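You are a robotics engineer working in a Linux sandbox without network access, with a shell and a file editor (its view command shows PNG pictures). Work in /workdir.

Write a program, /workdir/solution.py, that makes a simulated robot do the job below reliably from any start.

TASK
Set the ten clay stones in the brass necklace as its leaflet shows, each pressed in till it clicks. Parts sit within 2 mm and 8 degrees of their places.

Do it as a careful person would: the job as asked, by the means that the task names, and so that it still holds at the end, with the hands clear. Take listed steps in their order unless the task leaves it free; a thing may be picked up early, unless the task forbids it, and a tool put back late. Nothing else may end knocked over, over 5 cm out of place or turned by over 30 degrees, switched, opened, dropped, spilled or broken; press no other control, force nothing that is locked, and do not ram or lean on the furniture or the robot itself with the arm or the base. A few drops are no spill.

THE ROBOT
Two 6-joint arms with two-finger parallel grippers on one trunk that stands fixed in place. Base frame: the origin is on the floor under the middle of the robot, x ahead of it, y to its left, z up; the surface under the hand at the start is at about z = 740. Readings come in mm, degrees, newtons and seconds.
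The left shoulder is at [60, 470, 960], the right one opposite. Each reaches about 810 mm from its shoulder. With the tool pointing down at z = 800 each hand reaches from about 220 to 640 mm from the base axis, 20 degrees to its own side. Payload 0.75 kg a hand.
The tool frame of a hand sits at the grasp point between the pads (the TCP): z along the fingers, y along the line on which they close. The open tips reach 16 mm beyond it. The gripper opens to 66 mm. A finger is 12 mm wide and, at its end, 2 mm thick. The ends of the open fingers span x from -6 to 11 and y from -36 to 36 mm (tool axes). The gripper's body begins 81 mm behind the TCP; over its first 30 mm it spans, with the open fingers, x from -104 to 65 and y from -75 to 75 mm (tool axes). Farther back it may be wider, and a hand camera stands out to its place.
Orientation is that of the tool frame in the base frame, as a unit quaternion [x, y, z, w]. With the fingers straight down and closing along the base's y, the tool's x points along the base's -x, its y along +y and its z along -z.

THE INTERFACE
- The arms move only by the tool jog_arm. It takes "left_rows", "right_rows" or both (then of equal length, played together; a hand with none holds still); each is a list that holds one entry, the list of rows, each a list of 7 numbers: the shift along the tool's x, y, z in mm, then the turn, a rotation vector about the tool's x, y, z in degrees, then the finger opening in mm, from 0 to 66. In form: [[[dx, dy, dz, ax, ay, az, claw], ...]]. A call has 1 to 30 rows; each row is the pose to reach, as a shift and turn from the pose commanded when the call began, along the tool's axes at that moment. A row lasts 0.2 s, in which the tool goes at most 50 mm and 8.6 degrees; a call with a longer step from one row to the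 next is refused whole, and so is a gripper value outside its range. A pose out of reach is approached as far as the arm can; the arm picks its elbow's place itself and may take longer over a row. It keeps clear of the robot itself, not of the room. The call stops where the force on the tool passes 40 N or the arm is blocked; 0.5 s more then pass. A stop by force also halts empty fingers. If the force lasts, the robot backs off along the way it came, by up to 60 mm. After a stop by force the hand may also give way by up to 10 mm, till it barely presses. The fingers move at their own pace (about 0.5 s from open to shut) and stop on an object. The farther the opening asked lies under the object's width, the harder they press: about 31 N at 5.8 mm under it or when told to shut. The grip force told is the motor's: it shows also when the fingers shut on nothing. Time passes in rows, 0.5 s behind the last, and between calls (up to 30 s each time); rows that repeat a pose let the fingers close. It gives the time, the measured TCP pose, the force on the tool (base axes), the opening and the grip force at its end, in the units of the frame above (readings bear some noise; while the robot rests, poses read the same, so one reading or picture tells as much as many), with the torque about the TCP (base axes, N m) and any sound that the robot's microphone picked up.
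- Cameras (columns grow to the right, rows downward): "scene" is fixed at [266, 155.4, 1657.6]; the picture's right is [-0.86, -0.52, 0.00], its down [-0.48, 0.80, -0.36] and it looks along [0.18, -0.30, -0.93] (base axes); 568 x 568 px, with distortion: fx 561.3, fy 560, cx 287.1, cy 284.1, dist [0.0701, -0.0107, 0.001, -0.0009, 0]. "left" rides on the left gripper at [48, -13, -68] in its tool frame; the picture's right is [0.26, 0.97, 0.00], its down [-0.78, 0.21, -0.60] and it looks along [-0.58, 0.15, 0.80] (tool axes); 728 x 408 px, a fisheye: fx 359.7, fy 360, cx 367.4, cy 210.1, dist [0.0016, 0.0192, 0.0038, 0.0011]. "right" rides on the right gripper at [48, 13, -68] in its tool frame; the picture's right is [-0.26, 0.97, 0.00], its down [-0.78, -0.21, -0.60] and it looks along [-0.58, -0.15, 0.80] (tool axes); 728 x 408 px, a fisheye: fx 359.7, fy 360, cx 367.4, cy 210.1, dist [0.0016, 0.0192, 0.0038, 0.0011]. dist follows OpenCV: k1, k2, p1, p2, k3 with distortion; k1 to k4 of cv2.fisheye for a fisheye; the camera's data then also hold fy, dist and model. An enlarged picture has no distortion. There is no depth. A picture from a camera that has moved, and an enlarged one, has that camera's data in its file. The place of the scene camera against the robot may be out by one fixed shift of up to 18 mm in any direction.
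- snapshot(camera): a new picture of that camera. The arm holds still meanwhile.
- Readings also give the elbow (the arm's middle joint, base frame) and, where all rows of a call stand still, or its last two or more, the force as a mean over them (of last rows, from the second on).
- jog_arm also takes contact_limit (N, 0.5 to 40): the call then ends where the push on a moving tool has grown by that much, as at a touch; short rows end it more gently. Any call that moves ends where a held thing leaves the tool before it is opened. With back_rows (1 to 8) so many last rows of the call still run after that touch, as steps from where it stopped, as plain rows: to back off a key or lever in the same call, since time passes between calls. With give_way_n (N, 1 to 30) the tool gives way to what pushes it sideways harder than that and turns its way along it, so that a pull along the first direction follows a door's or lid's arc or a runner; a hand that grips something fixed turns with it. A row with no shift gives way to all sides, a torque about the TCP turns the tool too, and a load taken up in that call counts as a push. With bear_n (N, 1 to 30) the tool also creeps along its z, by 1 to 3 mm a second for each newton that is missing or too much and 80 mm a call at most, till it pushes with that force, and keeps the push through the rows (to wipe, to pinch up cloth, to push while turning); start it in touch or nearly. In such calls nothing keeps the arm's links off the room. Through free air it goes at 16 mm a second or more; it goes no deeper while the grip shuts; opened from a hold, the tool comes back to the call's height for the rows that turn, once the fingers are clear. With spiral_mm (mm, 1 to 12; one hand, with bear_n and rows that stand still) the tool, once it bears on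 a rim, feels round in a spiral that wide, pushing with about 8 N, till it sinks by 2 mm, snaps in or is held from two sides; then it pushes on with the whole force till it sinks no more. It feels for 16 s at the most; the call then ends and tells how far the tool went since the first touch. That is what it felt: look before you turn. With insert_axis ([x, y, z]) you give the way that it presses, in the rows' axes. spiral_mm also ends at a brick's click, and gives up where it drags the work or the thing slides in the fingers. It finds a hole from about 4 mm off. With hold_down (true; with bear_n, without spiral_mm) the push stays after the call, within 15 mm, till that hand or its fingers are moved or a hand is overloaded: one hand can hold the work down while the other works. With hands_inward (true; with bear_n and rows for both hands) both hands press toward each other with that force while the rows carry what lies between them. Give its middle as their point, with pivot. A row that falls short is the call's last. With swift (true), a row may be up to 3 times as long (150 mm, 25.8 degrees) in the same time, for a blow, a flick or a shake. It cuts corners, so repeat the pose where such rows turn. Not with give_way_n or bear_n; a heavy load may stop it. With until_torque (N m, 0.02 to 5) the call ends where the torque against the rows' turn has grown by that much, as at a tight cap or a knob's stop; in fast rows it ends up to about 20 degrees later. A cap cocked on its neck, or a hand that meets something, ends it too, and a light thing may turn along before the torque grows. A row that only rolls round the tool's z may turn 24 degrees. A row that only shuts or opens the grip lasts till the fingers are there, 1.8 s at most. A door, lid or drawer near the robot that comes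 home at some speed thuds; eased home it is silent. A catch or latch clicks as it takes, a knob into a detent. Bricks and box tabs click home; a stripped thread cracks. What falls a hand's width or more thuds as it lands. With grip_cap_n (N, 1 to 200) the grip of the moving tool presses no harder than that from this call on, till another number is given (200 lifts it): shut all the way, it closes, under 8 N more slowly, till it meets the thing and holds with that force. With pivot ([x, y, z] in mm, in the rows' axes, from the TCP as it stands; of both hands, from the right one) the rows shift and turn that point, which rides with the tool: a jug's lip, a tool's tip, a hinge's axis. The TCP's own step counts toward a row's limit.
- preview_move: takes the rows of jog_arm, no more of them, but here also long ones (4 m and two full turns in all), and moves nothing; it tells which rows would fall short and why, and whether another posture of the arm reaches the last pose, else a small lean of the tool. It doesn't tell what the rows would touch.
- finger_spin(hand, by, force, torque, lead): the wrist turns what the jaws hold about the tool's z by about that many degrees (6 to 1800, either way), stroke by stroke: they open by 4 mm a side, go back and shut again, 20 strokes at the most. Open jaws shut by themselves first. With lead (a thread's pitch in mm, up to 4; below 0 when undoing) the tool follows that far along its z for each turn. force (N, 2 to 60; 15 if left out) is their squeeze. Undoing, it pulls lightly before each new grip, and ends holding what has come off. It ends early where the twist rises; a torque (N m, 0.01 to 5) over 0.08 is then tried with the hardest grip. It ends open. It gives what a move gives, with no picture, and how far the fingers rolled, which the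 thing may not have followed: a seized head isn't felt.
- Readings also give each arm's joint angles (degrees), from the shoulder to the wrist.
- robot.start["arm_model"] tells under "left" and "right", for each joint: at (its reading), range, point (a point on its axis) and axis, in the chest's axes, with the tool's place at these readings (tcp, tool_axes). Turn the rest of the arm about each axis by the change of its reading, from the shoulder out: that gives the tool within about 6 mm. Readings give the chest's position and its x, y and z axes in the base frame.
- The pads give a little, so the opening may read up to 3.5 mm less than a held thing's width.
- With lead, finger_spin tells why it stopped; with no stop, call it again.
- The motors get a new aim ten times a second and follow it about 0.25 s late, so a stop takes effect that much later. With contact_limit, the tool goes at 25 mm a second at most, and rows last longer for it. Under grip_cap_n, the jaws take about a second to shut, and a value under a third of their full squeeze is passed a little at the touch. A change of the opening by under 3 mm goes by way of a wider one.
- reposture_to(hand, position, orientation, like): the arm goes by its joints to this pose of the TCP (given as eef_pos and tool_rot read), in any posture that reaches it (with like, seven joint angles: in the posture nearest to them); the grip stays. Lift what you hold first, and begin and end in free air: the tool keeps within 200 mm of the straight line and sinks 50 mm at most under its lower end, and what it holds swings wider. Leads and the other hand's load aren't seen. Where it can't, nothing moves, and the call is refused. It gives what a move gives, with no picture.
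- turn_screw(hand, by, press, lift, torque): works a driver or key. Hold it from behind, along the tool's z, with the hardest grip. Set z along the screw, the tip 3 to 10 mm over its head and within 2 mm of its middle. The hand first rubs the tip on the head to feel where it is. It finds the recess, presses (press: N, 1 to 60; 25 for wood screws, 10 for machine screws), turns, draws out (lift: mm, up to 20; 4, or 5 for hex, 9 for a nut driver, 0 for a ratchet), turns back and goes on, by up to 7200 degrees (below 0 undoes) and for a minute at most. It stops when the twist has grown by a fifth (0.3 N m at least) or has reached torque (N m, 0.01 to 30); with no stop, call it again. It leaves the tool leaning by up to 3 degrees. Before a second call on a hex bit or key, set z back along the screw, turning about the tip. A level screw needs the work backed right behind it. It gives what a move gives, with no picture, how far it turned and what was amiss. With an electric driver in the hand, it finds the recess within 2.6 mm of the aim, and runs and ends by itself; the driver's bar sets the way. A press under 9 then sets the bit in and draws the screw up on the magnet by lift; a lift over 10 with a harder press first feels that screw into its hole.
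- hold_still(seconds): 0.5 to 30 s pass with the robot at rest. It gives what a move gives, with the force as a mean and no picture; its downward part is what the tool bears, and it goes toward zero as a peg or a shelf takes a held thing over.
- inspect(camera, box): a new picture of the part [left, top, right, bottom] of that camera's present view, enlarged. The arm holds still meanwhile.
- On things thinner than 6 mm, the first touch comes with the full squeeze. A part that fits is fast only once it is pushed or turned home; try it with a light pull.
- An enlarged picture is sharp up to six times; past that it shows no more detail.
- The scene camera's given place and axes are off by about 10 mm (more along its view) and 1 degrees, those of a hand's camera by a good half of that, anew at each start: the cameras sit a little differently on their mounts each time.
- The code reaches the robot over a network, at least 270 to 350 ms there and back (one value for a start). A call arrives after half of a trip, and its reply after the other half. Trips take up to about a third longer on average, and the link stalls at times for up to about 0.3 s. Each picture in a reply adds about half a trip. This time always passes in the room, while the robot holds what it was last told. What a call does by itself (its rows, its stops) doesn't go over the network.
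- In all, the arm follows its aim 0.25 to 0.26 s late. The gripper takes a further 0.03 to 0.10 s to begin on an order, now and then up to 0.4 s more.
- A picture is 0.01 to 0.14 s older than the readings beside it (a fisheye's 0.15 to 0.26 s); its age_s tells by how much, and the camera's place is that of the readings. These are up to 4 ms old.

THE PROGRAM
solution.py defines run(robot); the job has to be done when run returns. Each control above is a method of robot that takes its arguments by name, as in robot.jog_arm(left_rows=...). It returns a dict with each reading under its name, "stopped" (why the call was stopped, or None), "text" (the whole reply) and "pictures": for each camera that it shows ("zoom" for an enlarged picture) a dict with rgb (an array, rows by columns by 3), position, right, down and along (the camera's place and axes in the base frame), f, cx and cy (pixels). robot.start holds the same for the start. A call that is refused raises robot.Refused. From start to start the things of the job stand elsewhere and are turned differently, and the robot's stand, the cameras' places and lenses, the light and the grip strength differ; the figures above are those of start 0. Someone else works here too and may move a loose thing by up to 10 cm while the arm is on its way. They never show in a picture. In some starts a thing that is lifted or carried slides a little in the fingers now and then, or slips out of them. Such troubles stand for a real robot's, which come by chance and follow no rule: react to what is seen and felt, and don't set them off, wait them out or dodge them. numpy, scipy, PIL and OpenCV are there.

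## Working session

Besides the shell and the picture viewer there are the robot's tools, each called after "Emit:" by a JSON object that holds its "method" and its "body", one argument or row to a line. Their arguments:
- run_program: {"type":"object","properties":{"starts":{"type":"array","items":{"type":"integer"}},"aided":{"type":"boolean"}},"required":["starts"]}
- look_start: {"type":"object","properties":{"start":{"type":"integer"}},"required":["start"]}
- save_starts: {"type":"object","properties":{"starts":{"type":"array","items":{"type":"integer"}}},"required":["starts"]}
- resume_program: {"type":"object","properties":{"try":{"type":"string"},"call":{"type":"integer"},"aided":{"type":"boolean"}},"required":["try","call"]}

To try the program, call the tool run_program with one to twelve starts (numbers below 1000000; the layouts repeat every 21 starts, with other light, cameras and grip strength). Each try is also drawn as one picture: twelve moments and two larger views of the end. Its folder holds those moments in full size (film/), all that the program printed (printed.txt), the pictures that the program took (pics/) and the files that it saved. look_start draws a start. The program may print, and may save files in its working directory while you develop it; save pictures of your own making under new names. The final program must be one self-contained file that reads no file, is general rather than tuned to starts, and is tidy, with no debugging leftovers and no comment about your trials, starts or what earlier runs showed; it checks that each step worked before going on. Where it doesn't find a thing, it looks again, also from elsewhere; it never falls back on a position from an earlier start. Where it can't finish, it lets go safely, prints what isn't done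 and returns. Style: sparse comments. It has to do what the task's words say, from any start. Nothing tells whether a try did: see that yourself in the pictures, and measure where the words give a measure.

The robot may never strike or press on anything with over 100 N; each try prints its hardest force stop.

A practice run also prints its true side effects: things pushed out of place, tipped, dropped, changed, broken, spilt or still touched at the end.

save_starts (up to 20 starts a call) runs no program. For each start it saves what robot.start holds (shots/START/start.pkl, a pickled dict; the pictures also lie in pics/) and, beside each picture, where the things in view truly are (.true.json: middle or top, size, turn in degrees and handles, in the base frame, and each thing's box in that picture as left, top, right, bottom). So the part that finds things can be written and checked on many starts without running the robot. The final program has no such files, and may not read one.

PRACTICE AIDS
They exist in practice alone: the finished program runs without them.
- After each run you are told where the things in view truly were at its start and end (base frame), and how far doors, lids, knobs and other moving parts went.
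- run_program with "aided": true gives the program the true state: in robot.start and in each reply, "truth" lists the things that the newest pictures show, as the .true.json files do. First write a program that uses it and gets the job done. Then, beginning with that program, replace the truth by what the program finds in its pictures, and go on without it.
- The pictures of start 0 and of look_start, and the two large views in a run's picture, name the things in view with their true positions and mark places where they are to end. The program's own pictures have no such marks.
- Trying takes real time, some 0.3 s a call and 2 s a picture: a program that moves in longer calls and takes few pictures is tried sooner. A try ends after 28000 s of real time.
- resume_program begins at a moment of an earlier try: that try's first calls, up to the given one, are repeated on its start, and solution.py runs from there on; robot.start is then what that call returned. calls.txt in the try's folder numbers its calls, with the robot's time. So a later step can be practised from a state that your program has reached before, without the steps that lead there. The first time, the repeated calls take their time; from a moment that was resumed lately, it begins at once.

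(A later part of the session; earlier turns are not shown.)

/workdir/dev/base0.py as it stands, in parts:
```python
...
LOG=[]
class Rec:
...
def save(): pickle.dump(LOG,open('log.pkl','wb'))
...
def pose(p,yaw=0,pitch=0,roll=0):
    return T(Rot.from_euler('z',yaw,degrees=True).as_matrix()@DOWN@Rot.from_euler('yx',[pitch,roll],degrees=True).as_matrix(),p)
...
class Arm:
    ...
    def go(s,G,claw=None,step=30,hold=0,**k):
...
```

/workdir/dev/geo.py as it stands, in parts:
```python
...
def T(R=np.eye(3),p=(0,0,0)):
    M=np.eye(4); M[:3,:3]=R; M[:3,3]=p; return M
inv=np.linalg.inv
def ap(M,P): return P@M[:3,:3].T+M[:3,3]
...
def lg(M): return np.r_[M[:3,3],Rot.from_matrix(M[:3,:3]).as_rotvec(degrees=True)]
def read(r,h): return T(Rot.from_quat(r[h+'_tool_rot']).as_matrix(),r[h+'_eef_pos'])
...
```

View /workdir/v/a.png

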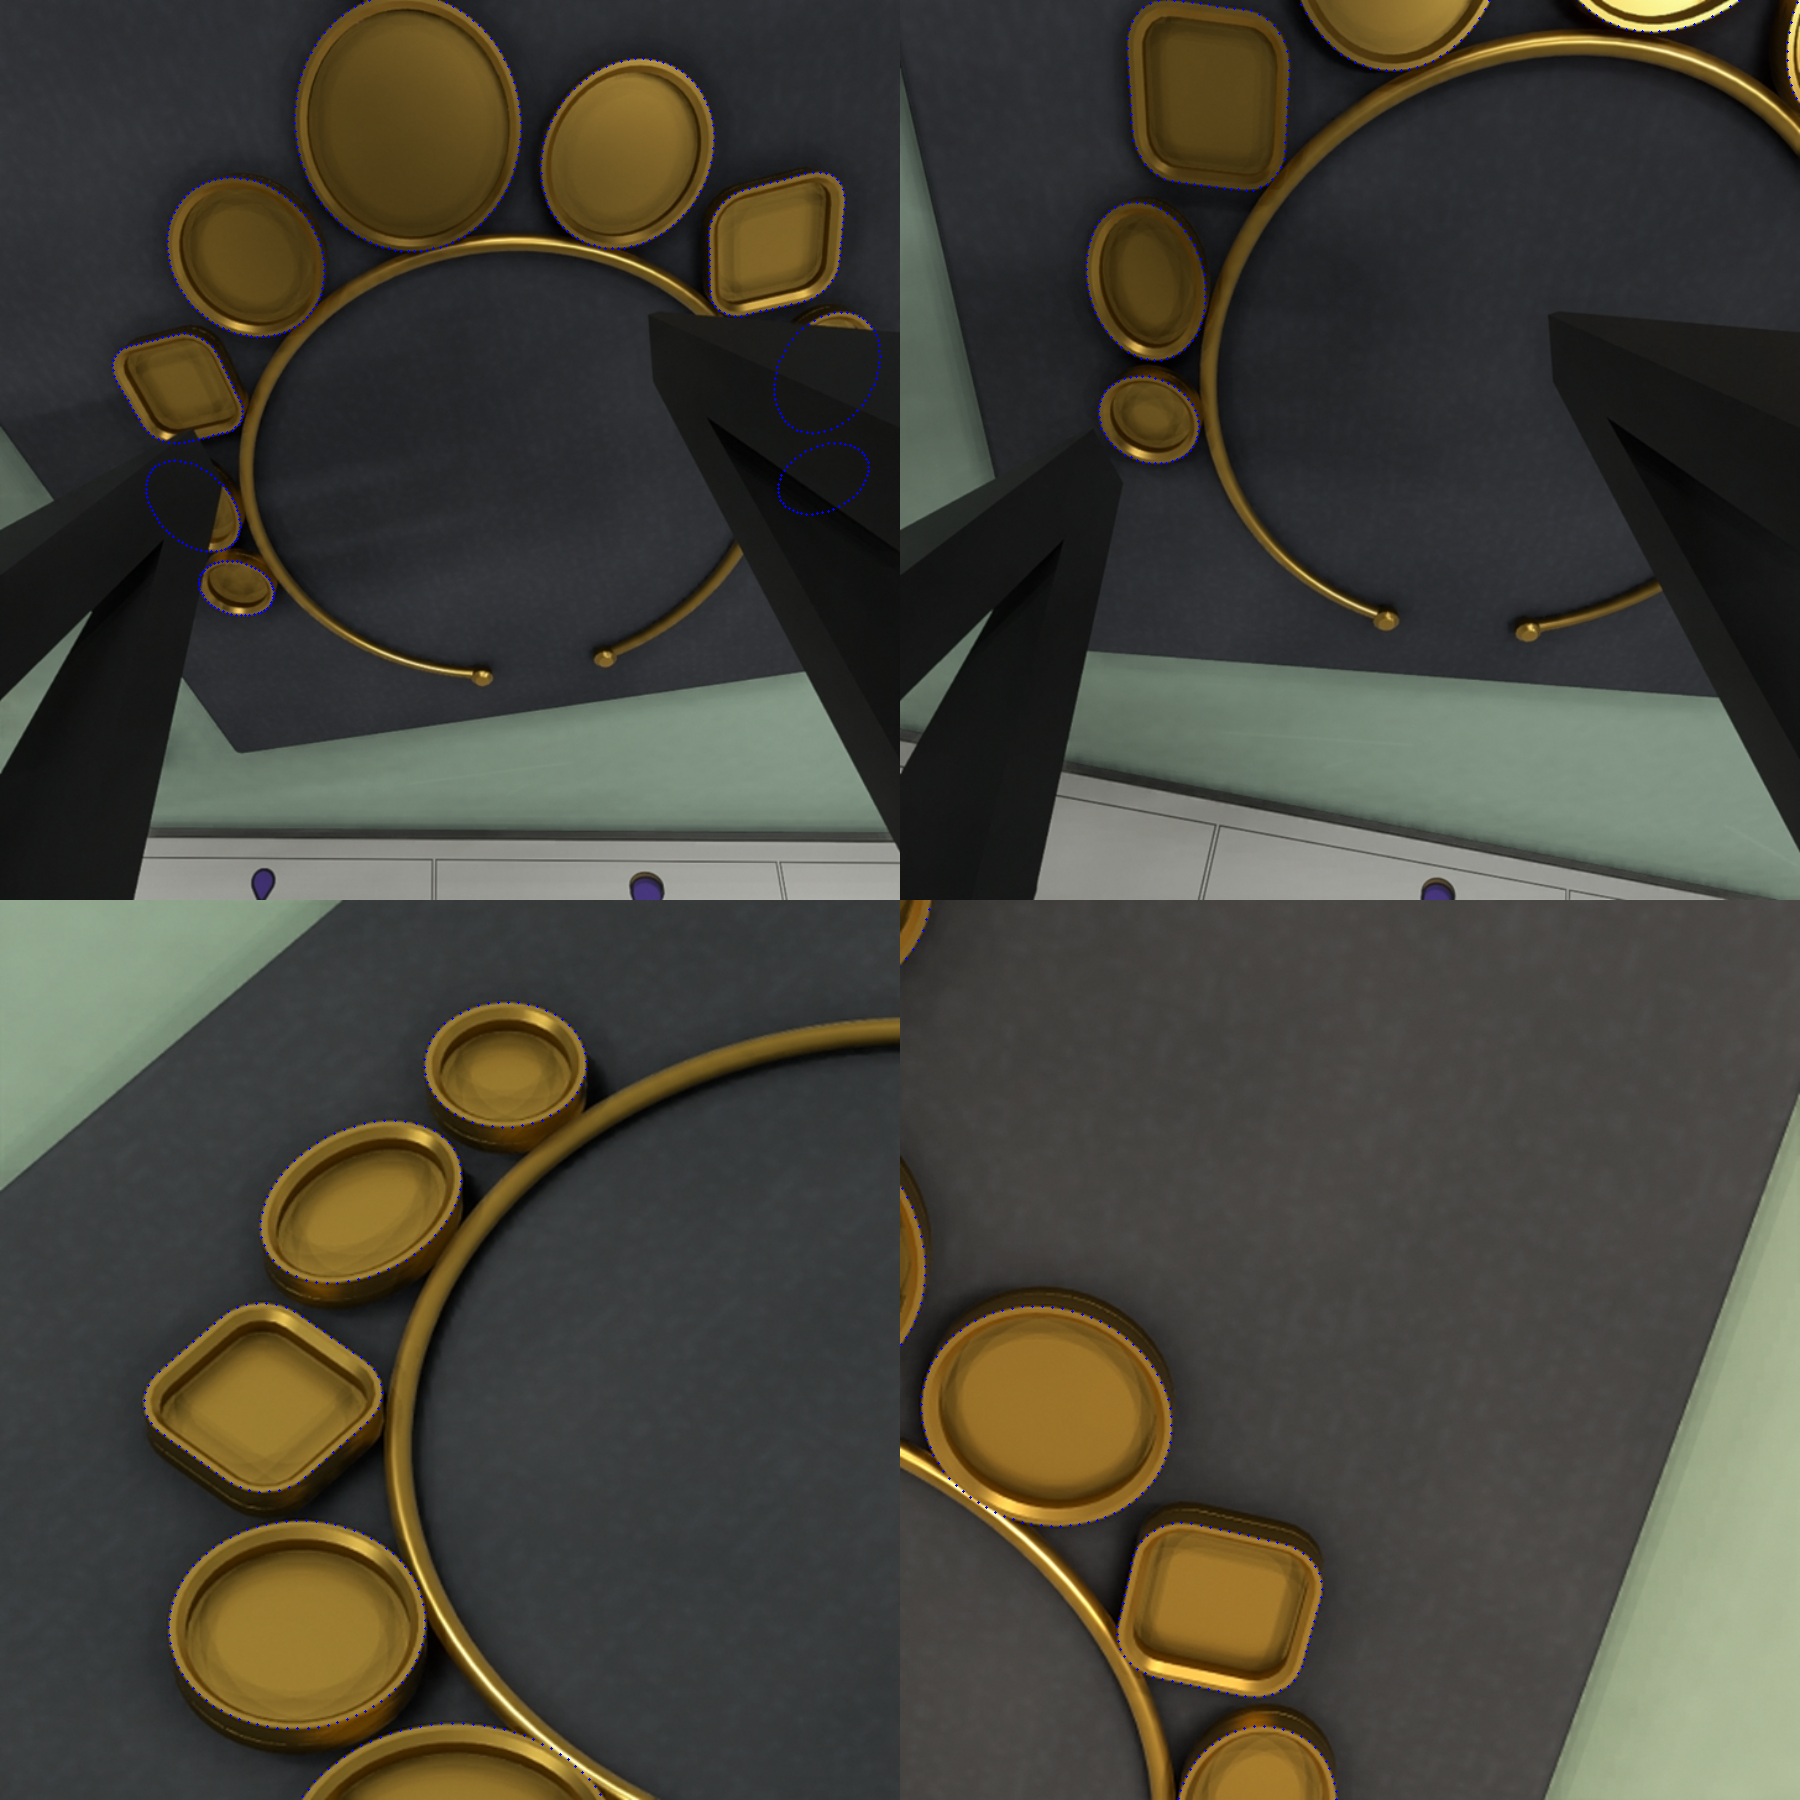

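```bash
cd /workdir; cat >> dev/geo.py <<'EOF'
class Kin:
    def __init__(s,start,h):
        m=start['arm_model'][h]; k=[0,1,3,4,5,6]; c=np.array([0,0,960.])
        s.at=np.array(m['at'])[k]; s.pt=np.array(m['point'])[k]+c; s.ax=np.array(m['axis'])[k]; s.ax/=np.linalg.norm(s.ax,axis=1,keepdims=True)
        u,_,vt=np.linalg.svd(np.array(m['tool_axes']).T); s.T0=T(u@vt,np.array(m['tcp'])+c); s.rng=np.array(m['range'])[k]
    def fk(s,q,jac=False):
        M=np.eye(4); A=[];P=[]
        Rs=Rot.from_rotvec(s.ax*(q-s.at)[:,None],degrees=True).as_matrix()
        for R,a,p in zip(Rs,s.ax,s.pt):
            A.append(M[:3,:3]@a); P.append(ap(M,p)); M=M@T(R,p-R@p)
        M=M@s.T0
        if not jac: return M
        A=np.array(A); return M,np.r_[np.radians(np.cross(A,M[:3,3]-np.array(P))).T,A.T]
    def ik(s,G,q):
        q=np.array(q,float)
        for _ in range(30):
            M,J=s.fk(q,True); e=np.r_[G[:3,3]-M[:3,3],Rot.from_matrix(G[:3,:3]@M[:3,:3].T).as_rotvec(degrees=True)]
            d=np.linalg.solve(J.T@J+1e-4*np.eye(6),J.T@e); q+=d*min(1,20/abs(d).max())
            if abs(d).max()<1e-4: break
        return q
def joints(r,h): return np.array(r[h+'_joint angles'])[[0,1,3,4,5,6]]
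EOF
cat > dev/t3.py <<'EOF'
import sys; sys.path.insert(0,'dev')
from geo import *
np.set_printoptions(suppress=True,linewidth=200,precision=2)
L=pickle.load(open('runs/005_start1/log.pkl','rb'))
K=Kin(L[0][2],'right'); prev=None
for (n,k,r),(n2,h,G) in zip(L,L[1:]):
    if n2=='cmd' and h=='right':
        q=joints(r,h); qr=K.ik(read(r,h),q); qc=K.ik(G,q)
        print(q,'ik-q',abs(qr-q).max().round(2),'r-c',qr-qc,'dc',(qc-prev) if prev is not None else '' ); prev=qc
EOF
python3 dev/t3.py
```

```text
[38.1 19.8 93.9 -0.2 66.9 37.9] ik-q 0.1 r-c [-0.4  -0.42  0.29 -0.26  0.75 -0.53] dc 
[51.5 43.7 53.8 -0.3 82.8 51.4] ik-q 0.12 r-c [-0.14  0.    0.57 -0.38 -0.29 -0.2 ] dc [ 13.21  23.48 -40.42   0.01  16.93  13.22]
[51.5 46.2 57.7 -0.4 76.3  7.3] ik-q 0.08 r-c [-0.15 -0.04 -0.45 -0.47  0.62  0.66] dc [  0.01   2.46   5.13  -0.03  -7.58 -44.99]
[53.1 46.4 65.2 -0.5 69.2 53. ] ik-q 0.07 r-c [-0.24  0.84 -0.25 -0.49  0.22 -0.29] dc [ 1.67 -0.59  7.14  0.03 -6.57 46.66]
[ 53.2  46.4  65.1  -0.6  69.3 -36.1] ik-q 0.07 r-c [-0.08  0.82 -0.27 -0.62  0.22  0.63] dc [  0.01  -0.02   0.04  -0.07  -0.01 -89.96]
[52.1 44.9 70.8 -0.4 66.6 96.7] ik-q 0.11 r-c [ 0.12  2.57 -0.94 -0.43  0.64 -0.14] dc [ -1.34  -3.26   6.21   0.08  -3.   133.63]
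[55.4 44.3 73.9 -5.7 44.5 13.8] ik-q 0.19 r-c [ 0.13  2.24 -0.83 -0.78  0.86  0.63] dc [  3.32  -0.32   3.14  -5.14 -22.36 -83.59]
[47.5 46.4 67.9 -0.4 65.7 27. ] ik-q 0.09 r-c [ 0.15  0.15 -0.41 -0.35  0.22 -0.33] dc [-8.04  4.26 -6.52  5.11 21.85 13.87]
[55.9 56.4 50.  -1.1 88.8 -3.3] ik-q 0.05 r-c [-0.46  0.16 -0.18 -0.11  0.07  0.26] dc [  9.08   9.94 -18.13  -0.96  23.17 -30.76]
[52.  45.  70.5 -0.4 66.9  6.7] ik-q 0.05 r-c [-0.03  2.69 -1.14 -0.44  0.77 -0.28] dc [ -4.34 -13.88  21.51   0.95 -22.6   10.51]
[51.9 45.  70.6 -0.4 66.7  6.7] ik-q 0.13 r-c [-0.03  2.53 -0.78 -0.33  0.52 -0.33] dc [-0.09  0.12 -0.23 -0.    0.11 -0.09]
[51.8 45.  70.6 -0.4 66.7  6.7] ik-q 0.1 r-c [-0.07  2.36 -0.59 -0.33  0.5  -0.11] dc [-0.09  0.12 -0.23 -0.    0.11 -0.09]
[51.8 44.9 70.6 -0.4 66.7  6.7] ik-q 0.14 r-c [-0.02  2.22 -0.38 -0.33  0.43 -0.06] dc [-0.09  0.12 -0.23 -0.    0.11 -0.09]
[51.7 44.9 70.6 -0.4 66.7  6.7] ik-q 0.06 r-c [ 0.03  2.08 -0.13 -0.39  0.22  0.12] dc [-0.09  0.12 -0.23 -0.    0.11 -0.09]
[51.7 44.9 70.6 -0.4 66.7  6.7] ik-q 0.08 r-c [-0.07  2.19 -0.39 -0.4   0.37  0.03] dc [ 0.09 -0.12  0.23  0.   -0.11  0.09]
[51.7 44.8 70.6 -0.4 66.7  6.7] ik-q 0.12 r-c [-0.14  2.31 -0.66 -0.39  0.52 -0.05] dc [ 0.09 -0.12  0.23  0.   -0.11  0.09]
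[51.7 44.8 70.9 -0.4 66.7  6.7] ik-q 0.1 r-c [-0.2   2.33 -0.58 -0.44  0.58 -0.09] dc [ 0.09 -0.12  0.23  0.   -0.11  0.09]
[51.7 44.6 71.1 -0.4 66.6  6.8] ik-q 0.07 r-c [-0.32  2.26 -0.53 -0.33  0.54 -0.26] dc [ 0.09 -0.12  0.23  0.   -0.11  0.09]
[51.8 44.5 71.4 -0.4 66.5  6.9] ik-q 0.1 r-c [-0.31  2.28 -0.43 -0.33  0.43 -0.25] dc [ 0.09 -0.12  0.23  0.   -0.11  0.09]
[51.9 44.4 71.5 -0.4 66.4  7. ] ik-q 0.08 r-c [-0.3   2.32 -0.64 -0.33  0.59 -0.23] dc [ 0.09 -0.12  0.23  0.   -0.11  0.09]
[52.  44.3 71.6 -0.4 66.4  7. ] ik-q 0.15 r-c [-0.31  2.15 -0.35 -0.32  0.48 -0.25] dc [ 0.07  0.16 -0.29  0.    0.14  0.07]
[52.1 44.3 71.6 -0.4 66.4  7.1] ik-q 0.12 r-c [-0.27  1.97 -0.02 -0.32  0.32 -0.21] dc [ 0.07  0.16 -0.3   0.    0.14  0.07]
[52.1 44.3 71.3 -0.4 66.4  7.1] ik-q 0.16 r-c [-0.3   1.64  0.26 -0.39  0.01 -0.21] dc [ 0.07  0.16 -0.3   0.    0.14  0.07]
[52.1 44.3 71.  -0.4 66.5  7.2] ik-q 0.06 r-c [-0.33  1.53  0.13 -0.35  0.1  -0.26] dc [ 0.07  0.16 -0.3   0.    0.14  0.07]
[52.2 44.2 71.  -0.4 66.5  7.2] ik-q 0.12 r-c [-0.24  1.61 -0.1  -0.3   0.1  -0.19] dc [-0.07 -0.16  0.3  -0.   -0.14 -0.07]
[52.2 44.2 71.  -0.4 66.5  7.2] ik-q 0.11 r-c [-0.19  1.83 -0.53 -0.3   0.32 -0.14] dc [-0.07 -0.16  0.3  -0.   -0.14 -0.07]
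[52.2 44.2 71.  -0.4 66.5  7.2] ik-q 0.11 r-c [-0.13  1.96 -0.8  -0.3   0.45 -0.07] dc [-0.07 -0.16  0.3  -0.   -0.14 -0.07]
[52.2 44.2 71.3 -0.4 66.5  7.2] ik-q 0.06 r-c [ 0.01  2.09 -0.75 -0.39  0.58 -0.01] dc [-0.07 -0.16  0.29 -0.   -0.14 -0.07]
[52.2 44.2 71.4 -0.3 66.5  7.2] ik-q 0.08 r-c [ 0.    2.15 -0.68 -0.39  0.45 -0.01] dc [ 0.   -0.09 -0.04 -0.    0.13  0.  ]
[52.2 44.1 71.4 -0.3 66.4  7.2] ik-q 0.08 r-c [-0.    2.2  -0.61 -0.39  0.33 -0.02] dc [ 0.   -0.09 -0.04 -0.    0.13  0.  ]
[52.2 44.1 71.4 -0.3 66.5  7.2] ik-q 0.08 r-c [-0.    2.27 -0.57 -0.39  0.22 -0.02] dc [ 0.   -0.09 -0.04 -0.    0.13  0.  ]
[52.2 44.1 71.4 -0.3 66.5  7.2] ik-q 0.08 r-c [-0.01  2.33 -0.56 -0.39  0.15 -0.03] dc [ 0.   -0.09 -0.05 -0.    0.13  0.  ]
[52.2 44.  71.4 -0.3 66.5  7.2] ik-q 0.06 r-c [-0.06  2.2  -0.57 -0.28  0.23  0.03] dc [-0.    0.09  0.05  0.   -0.13 -0.  ]
[52.1 44.  71.4 -0.3 66.5  7.2] ik-q 0.04 r-c [-0.07  2.07 -0.59 -0.28  0.38  0.02] dc [-0.    0.09  0.04  0.   -0.13 -0.  ]
[52.1 44.  71.6 -0.3 66.5  7.2] ik-q 0.11 r-c [-0.06  1.88 -0.36 -0.39  0.4   0.07] dc [-0.    0.09  0.04  0.   -0.13 -0.  ]
[52.1 43.9 71.6 -0.3 66.3  7.2] ik-q 0.08 r-c [-0.1   1.81 -0.47 -0.28  0.52 -0.01] dc [-0.    0.09  0.04  0.   -0.13 -0.  ]
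[52.1 43.9 71.6 -0.3 66.3  7.2] ik-q 0.06 r-c [-0.11  1.79 -0.44 -0.28  0.51 -0.02] dc [0. 0. 0. 0. 0. 0.]
[52.1 43.9 71.7 -0.3 66.3  7.2] ik-q 0.08 r-c [-0.11  1.79 -0.44 -0.28  0.52 -0.02] dc [-0. -0.  0.  0. -0.  0.]
[ 25.4  26.9 107.6  -0.2  47.1  -4.3] ik-q 0.07 r-c [ 0.15  1.86 -0.98 -0.24  0.68  0.52] dc [-26.92 -17.06  36.47  -0.01 -19.4  -11.91]
[ 25.3  26.8 107.8  -0.2  47.   -4.4] ik-q 0.07 r-c [ 0.05  1.75 -0.78 -0.25  0.58  0.42] dc [ 0.  0. -0. -0.  0.  0.]
[ 25.3  26.7 107.9  -0.2  46.8  -4.4] ik-q 0.13 r-c [ 0.03  1.69 -0.72 -0.28  0.47  0.43] dc [-0.  0. -0.  0.  0. -0.]
[ 25.3  26.7 107.9  -0.2  46.8  -4.4] ik-q 0.17 r-c [ 0.02  1.64 -0.72 -0.28  0.51  0.42] dc [0. 0. 0. 0. 0. 0.]
[ 25.2  26.6 107.9  -0.2  46.9  -4.4] ik-q 0.16 r-c [-0.02  1.62 -0.75 -0.28  0.57  0.51] dc [ 0.  0. -0. -0.  0.  0.]
[ 25.2  26.6 107.9  -0.2  46.9  -4.4] ik-q 0.17 r-c [-0.03  1.53 -0.67 -0.3   0.46  0.53] dc [0. 0. 0. 0. 0. 0.]
[ 25.2  26.5 107.9  -0.2  46.9  -4.8] ik-q 0.12 r-c [-0.06  1.48 -0.68 -0.31  0.52  0.03] dc [-0.  0. -0.  0.  0. -0.]
[ 41.9  28.1 106.3  -0.5  45.8  12.1] ik-q 0.13 r-c [-0.38 -0.3  -0.02 -0.57  0.53 -0.11] dc [17.04  3.37 -2.32  0.02 -1.05 17.03]
[ 39.1  20.6 122.8  -0.5  38.1   9.4] ik-q 0.09 r-c [-0.03  1.37 -0.77 -0.6   0.82  0.32] dc [-3.23 -9.2  17.35 -0.   -8.15 -3.23]
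[ 45.7  21.2 119.2  -0.6  39.6  16. ] ik-q 0.15 r-c [-0.37 -0.66  0.61 -0.74 -0.06  0.08] dc [ 7.04  2.67 -4.99  0.01  2.31  7.04]
[ 30.5  14.7 133.6  -0.5  32.9   0.7] ik-q 0.07 r-c [ 0.46  1.37 -0.75 -0.51  0.53  0.76] dc [-16.08  -8.55  15.7   -0.02  -7.15 -16.07]
[28.6 38.9 85.6 -0.2 55.7 -1.3] ik-q 0.07 r-c [ 0.19 -0.25  0.05 -0.27  0.25  0.32] dc [ -1.57  25.8  -48.83  -0.    23.03  -1.57]
[31.9 48.  67.9 -0.3 64.4  1.9] ik-q 0.12 r-c [-0.14 -0.32  0.4  -0.21  0.1  -0.17] dc [  3.57   9.08 -17.85   0.     8.77   3.57]
```

```bash
cd /workdir; cat dev/base0.py dev/geo.py > solution.py; cat >> solution.py <<'EOF'
def run(robot):
    robot=Rec(robot)
    L=Arm(robot,'left'); R=Arm(robot,'right'); K=Kin(robot.start,'right')
    L.go(pose([330,250,950]))
    def jgo(qs,tag):
        rows=[[float(x) for x in lg(inv(R.cmd)@K.fk(q))]+[30] for q in qs]
        r=robot.jog_arm(right_rows=[rows]); R.cmd=K.fk(qs[-1]); LOG.append(('q',tag,np.array(qs[-1])))
    for P in (pose([420,-60,800],30,-10),):
        R.go(P,claw=30); q0=K.ik(P,joints(R.last,'right'))
        q=q0.copy(); st=np.array([.1,.2,.15,.15,.15,.15])
        for sg,n in ((1,14),(-1,24),(1,20)):
            for i in range(n):
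                q=q+sg*st; jgo([q],'stair')
        for d in (3,-3):
            q=q+d*np.array([1,1,-1,1,1,1]); jgo([q-d*np.array([1,1,-1,1,1,1])/2,q],'step')
            for i in range(6):
                robot.hold_still(seconds=.5*2**(i//2)); LOG.append(('q','hold',q.copy()))
        rs=np.random.RandomState(0)
        for mode in range(3):
          for i in range(12):
            q=q0+rs.uniform(-1,1,6)*.7
            A=np.array([.7,2,1.3,1,1,1.])
            if mode==0: qs=[q+A*(-1)**k*(1-k/10) for k in range(10)]+[q]
            if mode==1: qs=[q+A*(-1)**(k//2)*(1-k//2/8) for k in range(16)]+[q]
            if mode==2: qs=[q+A*np.array([1,-1.5,1,1,1,1])*w for w in (1,1,1,.66,.33,0)]
            jgo(qs,'d%d'%mode)
    save()
EOF
cat > dev/t4.py <<'EOF'
import sys; sys.path.insert(0,'dev')
from geo import *
np.set_printoptions(suppress=True,linewidth=200,precision=2)
L=pickle.load(open(sys.argv[1]+'/log.pkl','rb'))
K=Kin(L[0][2],'right')
def qread(r,h):
    q0=joints(r,h); G=read(r,h); M,J=K.fk(q0,True); e=np.r_[G[:3,3]-M[:3,3],Rot.from_matrix(G[:3,:3]@M[:3,:3].T).as_rotvec(degrees=True)]
    W=np.r_[[1/.1]*3,[1/.05]*3]; A=np.r_[J*W[:,None],np.eye(6)/.035]
    return q0+np.linalg.lstsq(A,np.r_[e*W,np.zeros(6)],rcond=None)[0]
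D={}
for (n,k,r),(n2,tag,qc) in zip(L,L[1:]):
    if n2=='q':
        q=qread(r,'right'); D.setdefault('stair' if tag=='stair' else 'hold' if tag in('hold','step') else tag,[]).append(np.r_[qc,q,read(r,'right')[:3,3]-K.fk(qc)[:3,3],r['time_s']])
D={k:np.array(v) for k,v in D.items()}
im=np.full((800,1200,3),255,'u1'); S=D['stair']
for j in range(6):
    x=S[:,j]-S[:,j].mean(); y=S[:,6+j]-S[:,j].mean(); o=np.array([200+400*(j%3),200+400*(j//3)]); s=160/abs(np.r_[x,y]).max()
    cv2.line(im,tuple(o+[-170,170]),tuple(o+[170,-170]),(200,200,200))
    P=(o+np.c_[x,-y]*s).astype('i4'); cv2.polylines(im,[P],False,(0,0,0))
    for i,p in enumerate(P): cv2.circle(im,tuple(p),3,(255,0,0) if i<14 else (0,0,255) if i<38 else (0,160,0),-1)
    cv2.putText(im,'j%d +-%.2f'%(j,160/s),tuple(o-[180,170]),0,.6,(0,0,0))
cv2.imwrite('v/a.png',im)
for v in D['hold']: print(v[-1],v[6:12]-v[:6],v[12:15])
for k in ('d0','d1','d2'):
    v=D[k]; e=np.c_[v[:,6:12]-v[:,:6],v[:,12:15]]; print(k,'mean',e.mean(0),'sd',e.std(0))
EOF
```

```text
(no output)
```

Emit:
{"method": "run_program", "body": {
  "starts": [1]
}}

```text
start 1: the program crashed; ended at 98 s after 75 calls; force stops 0; side effects: nk pad is still touched; picture: runs/006_start1/film.png
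truly, at the start (base frame, mm): large daisy stone middle [362.0, -195.0, 745.0], turned 20.0 degrees; small daisy stone middle [535.0, 226.0, 745.0], turned -152.0 degrees; small daisy stone middle [309.0, -326.0, 745.0], turned 62.0 degrees; square pink stone middle [243.0, 15.0, 745.0], turned -124.0 degrees; square pink stone middle [308.0, -212.0, 745.0], turned -99.0 degrees; oval teal stone middle [498.0, 117.0, 745.0], turned -30.0 degrees; oval teal stone middle [512.0, -187.0, 745.0], turned 52.0 degrees; round yellow stone middle [385.0, 225.0, 745.0], turned -81.0 degrees; round yellow stone middle [484.0, -240.0, 745.0], turned -11.0 degrees; purple teardrop stone middle [321.0, -258.0, 745.0], turned -179.0 degrees; brass necklace middle [394.0, -40.0, 753.0], turned -90.0 degrees; setting pad middle [395.0, -40.0, 745.0], turned -90.0 degrees; die disc middle [425.0, 300.0, 757.0], turned -90.0 degrees; brass piston middle [335.0, 305.0, 748.0], turned -90.0 degrees; die rest middle [425.0, 300.0, 747.0], turned -90.0 degrees; necklace leaflet middle [702.0, -56.0, 873.0], turned -103.0 degrees
truly, at the end (base frame, mm): large daisy stone middle [362.0, -195.0, 745.0], turned 20.0 degrees; small daisy stone middle [535.0, 226.0, 745.0], turned -152.0 degrees; small daisy stone middle [309.0, -326.0, 745.0], turned 62.0 degrees; square pink stone middle [243.0, 15.0, 745.0], turned -124.0 degrees; square pink stone middle [308.0, -212.0, 745.0], turned -99.0 degrees; oval teal stone middle [498.0, 117.0, 745.0], turned -30.0 degrees; oval teal stone middle [512.0, -187.0, 745.0], turned 52.0 degrees; round yellow stone middle [385.0, 225.0, 745.0], turned -81.0 degrees; round yellow stone middle [484.0, -240.0, 745.0], turned -11.0 degrees; purple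 teardrop stone middle [321.0, -258.0, 745.0], turned -179.0 degrees; setting pad middle [395.0, -40.0, 745.0], turned -90.0 degrees; brass necklace middle [383.0, -39.0, 753.0], turned -91.0 degrees; brass piston middle [335.0, 305.0, 748.0], turned -90.0 degrees; die disc middle [425.0, 300.0, 757.0], turned -90.0 degrees; die rest middle [425.0, 300.0, 747.0], turned -90.0 degrees; extruder nozzle middle [365.0, 360.0, 749.0], turned -90.0 degrees
left t 2.5 cmd [330. 250. 950.] err [ 1.1 -3.1 -3.5  0.1  0.8  0. ] F [7.7, -7.3, 1.2] w 66.0 None
right t 6.4 cmd [420. -60. 800.] err [-0.7 -4.3 -0.6 -0.7  0.4 -0.5] F [-6.4, -7.9, 2.7] w 30.3 None
Traceback (most recent call last):
  File "solution.py", line 122, in run
    jgo(qs,'d%d'%mode)
    ~~~^^^^^^^^^^^^^^^
  File "solution.py", line 103, in jgo
    r=robot.jog_arm(right_rows=[rows]); R.cmd=K.fk(qs[-1]); LOG.append(('q',tag,np.array(qs[-1])))
  File "solution.py", line 8, in f
    r=getattr(s.r,n)(**k); LOG.append((n,k,r)); return r
Refused: row 2 steps farther than a row can; nothing moved
```

```bash
cd /workdir; python3 dev/t4.py $(ls -d runs/* | tail -1)
```

```text
Traceback (most recent call last):
  File "/workdir/dev/t4.py", line 4, in <module>
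    L=pickle.load(open(sys.argv[1]+'/log.pkl','rb'))
                  ~~~~^^^^^^^^^^^^^^^^^^^^^^^^^^^^^
FileNotFoundError: [Errno 2] No such file or directory: 'runs/006_start1/log.pkl'
```

View /workdir/v/a.png

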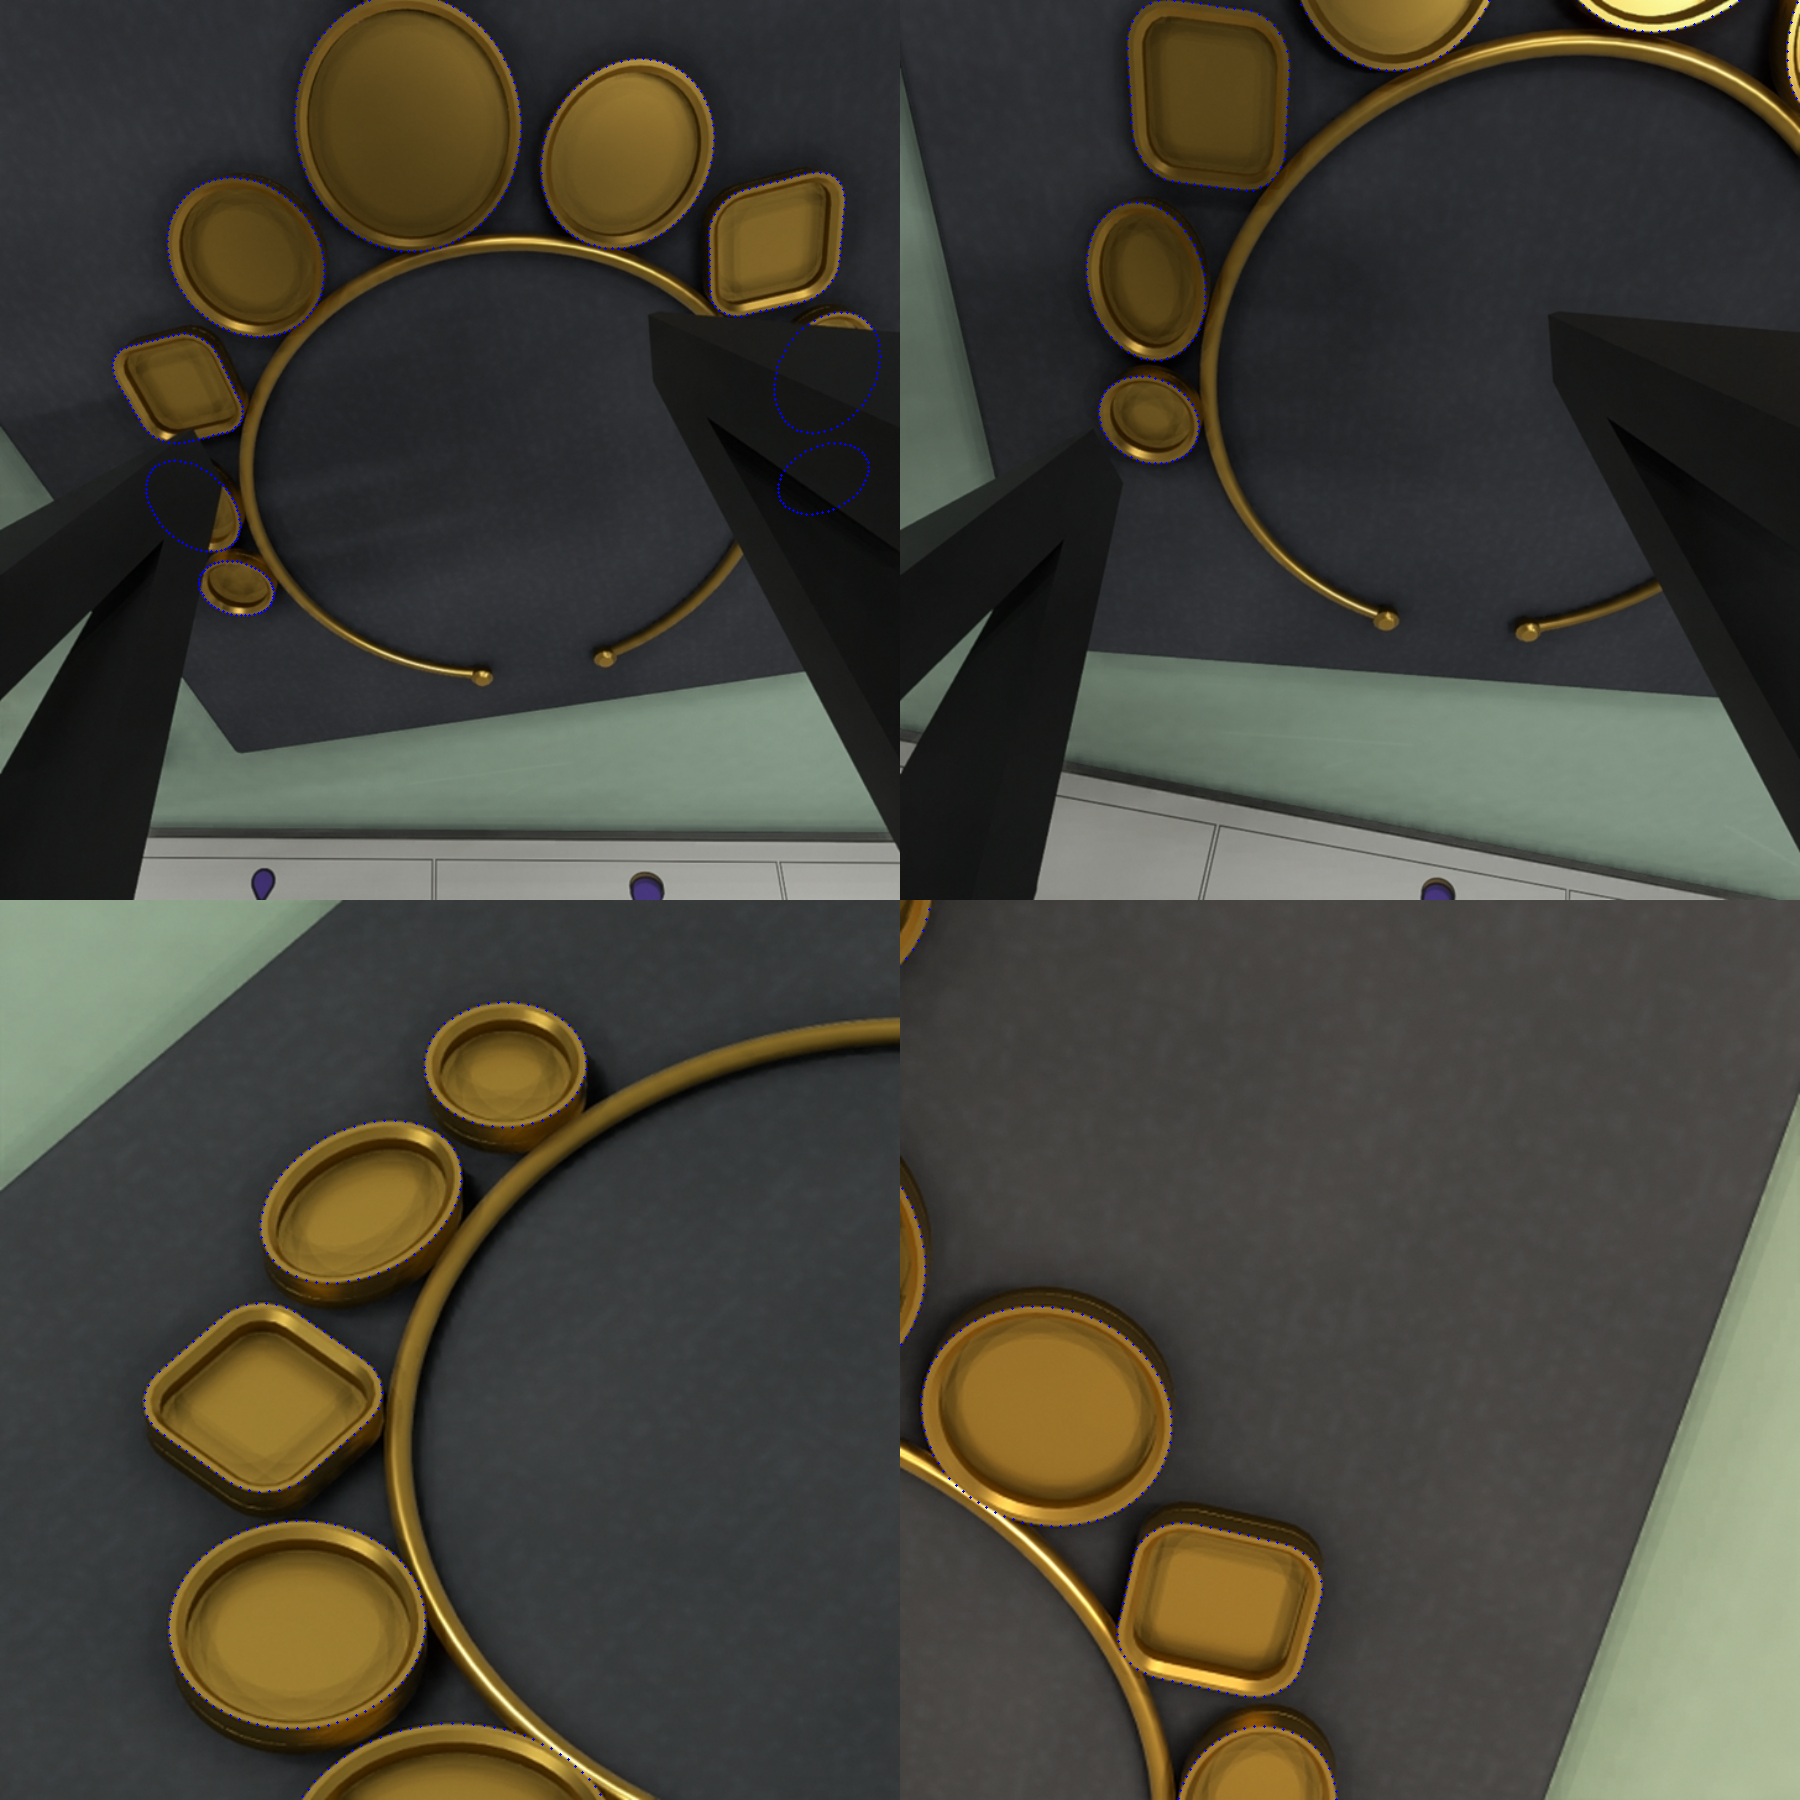

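```bash
cd /workdir; python3 - <<'EOF'
s=open('solution.py').read()
s=s.replace("pose([420,-60,800],30,-10)","pose([420,-60,870],30,-10)").replace("A=np.array([.7,2,1.3,1,1,1.])","A=np.array([.6,1.6,-1.1,.8,.8,.8])").replace("np.array([1,-1.5,1,1,1,1])","np.array([1,-1.5,-1,1,1,1])")
s=s.replace("def run(robot):","def run(robot):\n    try: main(robot)\n    finally: save()\ndef main(robot):")
s=s.replace("r=robot.jog_arm(right_rows=[rows]);","r=robot.jog_arm(right_rows=[rows],**({'swift':True} if tag in('d0','d1') else {}));")
open('solution.py','w').write(s)
EOF
```

```text
(no output)
```

Emit:
{"method": "run_program", "body": {
  "starts": [1]
}}

```text
start 1: the program ran to its end; ended at 212 s after 110 calls; force stops 0; side effects: none; picture: runs/007_start1/film.png
truly, at the start (base frame, mm): large daisy stone middle [362.0, -195.0, 745.0], turned 20.0 degrees; small daisy stone middle [535.0, 226.0, 745.0], turned -152.0 degrees; small daisy stone middle [309.0, -326.0, 745.0], turned 62.0 degrees; square pink stone middle [243.0, 15.0, 745.0], turned -124.0 degrees; square pink stone middle [308.0, -212.0, 745.0], turned -99.0 degrees; oval teal stone middle [498.0, 117.0, 745.0], turned -30.0 degrees; oval teal stone middle [512.0, -187.0, 745.0], turned 52.0 degrees; round yellow stone middle [385.0, 225.0, 745.0], turned -81.0 degrees; round yellow stone middle [484.0, -240.0, 745.0], turned -11.0 degrees; purple teardrop stone middle [321.0, -258.0, 745.0], turned -179.0 degrees; brass necklace middle [394.0, -40.0, 753.0], turned -90.0 degrees; setting pad middle [395.0, -40.0, 745.0], turned -90.0 degrees; die disc middle [425.0, 300.0, 757.0], turned -90.0 degrees; brass piston middle [335.0, 305.0, 748.0], turned -90.0 degrees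; die rest middle [425.0, 300.0, 747.0], turned -90.0 degrees; necklace leaflet middle [702.0, -56.0, 873.0], turned -103.0 degrees
truly, at the end (base frame, mm): large daisy stone middle [362.0, -195.0, 745.0], turned 20.0 degrees; small daisy stone middle [535.0, 226.0, 745.0], turned -152.0 degrees; small daisy stone middle [309.0, -326.0, 745.0], turned 62.0 degrees; square pink stone middle [243.0, 15.0, 745.0], turned -124.0 degrees; square pink stone middle [308.0, -212.0, 745.0], turned -99.0 degrees; oval teal stone middle [498.0, 117.0, 745.0], turned -30.0 degrees; oval teal stone middle [512.0, -187.0, 745.0], turned 52.0 degrees; round yellow stone middle [385.0, 225.0, 745.0], turned -81.0 degrees; round yellow stone middle [484.0, -240.0, 745.0], turned -11.0 degrees; purple teardrop stone middle [321.0, -258.0, 745.0], turned -179.0 degrees; brass necklace middle [394.0, -40.0, 753.0], turned -90.0 degrees; setting pad middle [395.0, -40.0, 745.0], turned -90.0 degrees; brass piston middle [335.0, 305.0, 748.0], turned -90.0 degrees; die disc middle [425.0, 300.0, 757.0], turned -90.0 degrees; die rest middle [425.0, 300.0, 747.0], turned -90.0 degrees; extruder nozzle middle [365.0, 360.0, 749.0], turned -90.0 degrees
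left t 2.5 cmd [330. 250. 950.] err [ 1.1 -3.1 -3.5  0.1  0.8  0. ] F [7.7, -7.3, 1.2] w 66.0 None
right t 6.0 cmd [420. -60. 870.] err [-1.1 -4.7 -0.2 -0.6  0.2 -0.5] F [-6.7, -8.3, 1.2] w 30.3 None
```

```bash
cd /workdir; rm v/a.png; python3 dev/t4.py $(ls -d runs/* | tail -1)
```

```text
71.8 [-0.06 -0.02  0.17 -0.95  0.    0.15] [ 2.41 -2.78 -0.67]
73.2 [-0.03  0.08  0.02 -0.94  0.05  0.16] [ 2.31 -2.28 -0.77]
74.6 [-0.02  0.09 -0.   -0.94  0.03  0.16] [ 2.41 -2.08 -0.77]
76.5 [ 0.    0.13 -0.1  -0.95  0.11  0.17] [ 2.41 -1.88 -0.77]
78.4 [ 0.01  0.16 -0.14 -0.95  0.11  0.17] [ 2.41 -1.68 -0.77]
81.2 [ 0.04  0.22 -0.19 -0.94  0.12  0.18] [ 2.21 -1.48 -1.17]
84.1 [ 0.03  0.25 -0.21 -0.87  0.13  0.17] [ 2.11 -1.38 -1.27]
85.5 [ 0.29  2.59 -1.   -0.4   0.92  0.56] [ -3.18  -1.78 -18.91]
86.8 [ 0.25  2.49 -0.92 -0.4   0.91  0.54] [ -2.98  -2.08 -18.41]
88.2 [ 0.26  2.47 -0.9  -0.39  0.93  0.55] [ -3.18  -2.18 -18.31]
90.2 [ 0.24  2.42 -0.87 -0.4   0.94  0.54] [ -3.08  -2.38 -18.01]
92.1 [ 0.27  2.37 -0.82 -0.38  0.81  0.55] [ -3.08  -1.88 -17.71]
95.0 [ 0.24  2.26 -0.78 -0.45  0.82  0.55] [ -2.78  -2.28 -16.91]
97.9 [ 0.22  2.17 -0.72 -0.46  0.8   0.55] [ -2.58  -2.38 -16.41]
d0 mean [  0.01   1.52  -0.19  -0.38   0.25   0.11  -0.7   -2.59 -13.42] sd [0.05 0.18 0.16 0.09 0.13 0.11 0.6  0.68 1.74]
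d1 mean [-0.03  1.18 -0.43 -0.36  0.43  0.03  0.33 -1.84 -9.03] sd [0.07 0.15 0.19 0.11 0.15 0.14 0.51 0.98 1.95]
d2 mean [ 0.14 -0.06  0.2  -0.22  0.44  0.32 -1.98 -1.47 -0.71] sd [0.08 0.1  0.16 0.17 0.16 0.1  0.55 0.67 0.65]
```

View /workdir/v/a.png

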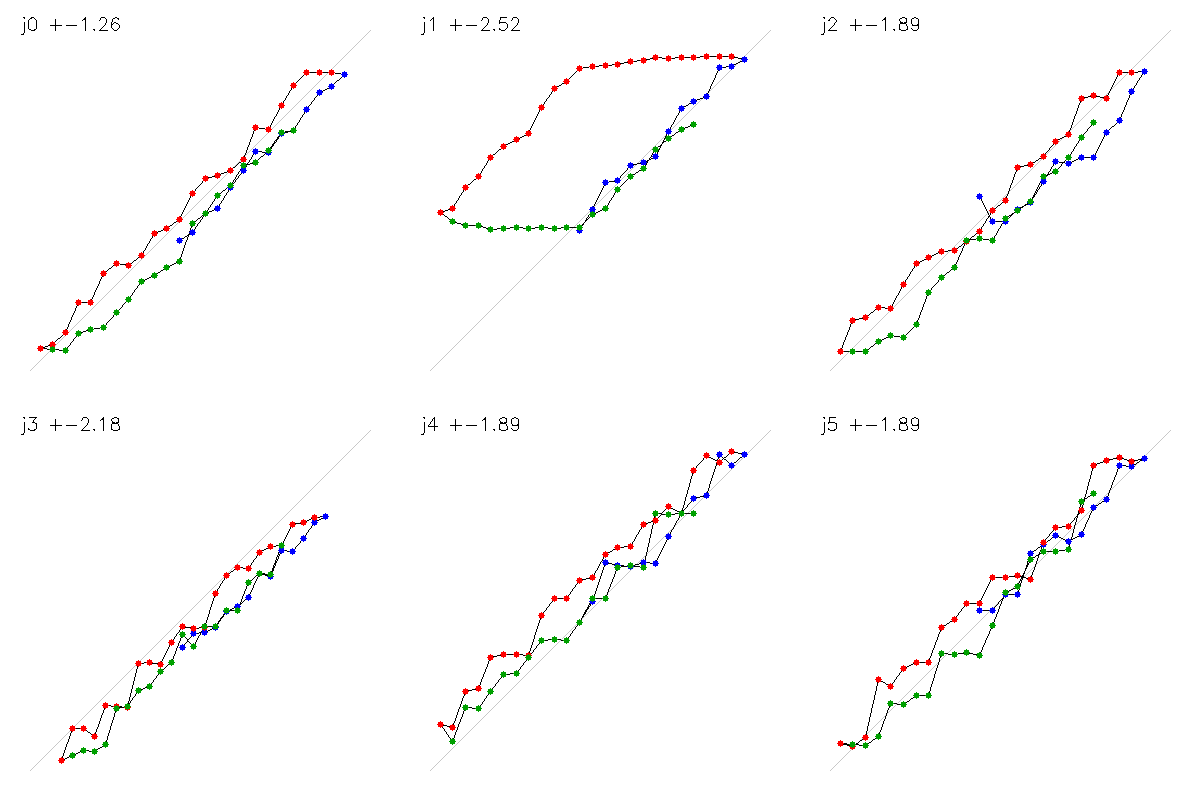

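```bash
cd /workdir; python3 - <<'EOF'
import json,glob
seen={}
for i in range(20):
    for c in ['scene','left','right']:
        for t in json.load(open(f'shots/{i}/pics/000_{c}.true.json'))['things']:
            if 'stone' not in t['name'] and t['name'] not in seen: seen[t['name']]=1; print(i,t)
EOF
cat dev/base0.py dev/geo.py > solution.py; cat >> solution.py <<'EOF'
def run(robot):
    try: main(robot)
    finally: save()
def main(robot):
    robot=Rec(robot)
    nk=[t for t in robot.start['truth'] if t['name']=='setting pad'][0]['centre']
    A={h:Arm(robot,h) for h in('left','right')}; rs=np.random.RandomState(1)
    import builtins; pr=builtins.print; builtins.print=lambda *a:None
    A['left'].go(pose([300,330,960],-20)); A['right'].go(pose([300,-400,960],20))
    for h,sg in (('left',1),('right',-1)):
        a=A[h]; S=np.array([60,470*sg,960.]); home=a.cmd.copy()
        a.go(pose([nk[0]-40,nk[1]+sg*230,880],-30*sg))
        for w in (66,40,20):
            a.go(a.cmd,claw=w,hold=1); robot.inspect(camera=h,box=[170,10,560,400])
        a.claw=66; n=0
        while n<12:
            far=n>=8
            p=np.array([nk[0]-10,nk[1],0])+[rs.uniform(-80,50),rs.uniform(-70,70) if not far else sg*rs.uniform(130,260),rs.uniform(810,850)+20*far]
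            az=np.degrees(np.arctan2(*(p-S)[1::-1]))
            G=pose(p,az+rs.uniform(-90,90) if not far else -sg*90+rs.uniform(-30,30),rs.uniform(-25,5))
            if np.linalg.norm(p-200*G[:3,2]-S)>585: continue
            n+=1; a.go(T(p=[0,0,30])@a.cmd); a.go(T(p=[0,0,30])@G); a.go(G); robot.inspect(camera=h,box=[160,0,568,408])
        a.go(T(p=[0,0,60])@a.cmd); a.go(home)
    builtins.print=pr
EOF
```

```text
0 {'name': 'brass necklace', 'centre': [544.0, -40.0, 753.0], 'size': [166.0, 204.0, 5.0], 'yaw': -90.0, 'tilt': 0, 'foot_top_z': [750.0, 755.0], 'box': [131, 247, 225, 328]}
0 {'name': 'setting pad', 'centre': [545.0, -40.0, 745.0], 'size': [220.0, 245.0, 10.0], 'yaw': -90.0, 'tilt': 0, 'foot_top_z': [740.0, 750.0], 'box': [88, 217, 285, 394]}
0 {'name': 'brass piston', 'centre': [485.0, 305.0, 748.0], 'size': [19.0, 19.0, 16.0], 'yaw': -90.0, 'tilt': 0, 'foot_top_z': [740.0, 756.0], 'box': [75, 505, 92, 521]}
0 {'name': 'die disc', 'centre': [575.0, 300.0, 757.0], 'size': [25.0, 25.0, 4.0], 'yaw': -90.0, 'tilt': 0, 'foot_top_z': [755.0, 759.0], 'box': [25, 467, 44, 485]}
0 {'name': 'die rest', 'centre': [575.0, 300.0, 747.0], 'size': [50.0, 40.0, 15.0], 'yaw': -90.0, 'tilt': 0, 'foot_top_z': [740.0, 755.0], 'box': [16, 454, 61, 500]}
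0 {'name': 'extruder nozzle', 'centre': [515.0, 360.0, 749.0], 'size': [37.0, 32.0, 18.0], 'yaw': -90.0, 'tilt': 0, 'foot_top_z': [740.0, 758.0], 'box': [25, 525, 56, 552]}
1 {'name': 'necklace leaflet', 'centre': [702.0, -56.0, 873.0], 'size': [420.0, 193.0, 265.0], 'yaw': -103.0, 'tilt': 0, 'foot_top_z': [740.0, 1005.0], 'box': [216, 45, 463, 301]}
11 {'name': 'extruder barrel', 'centre': [545.0, 305.0, 783.0], 'size': [28.0, 28.0, 85.0], 'yaw': -90.0, 'tilt': 0, 'foot_top_z': [740.0, 825.0], 'box': [129, 58, 154, 99]}
```

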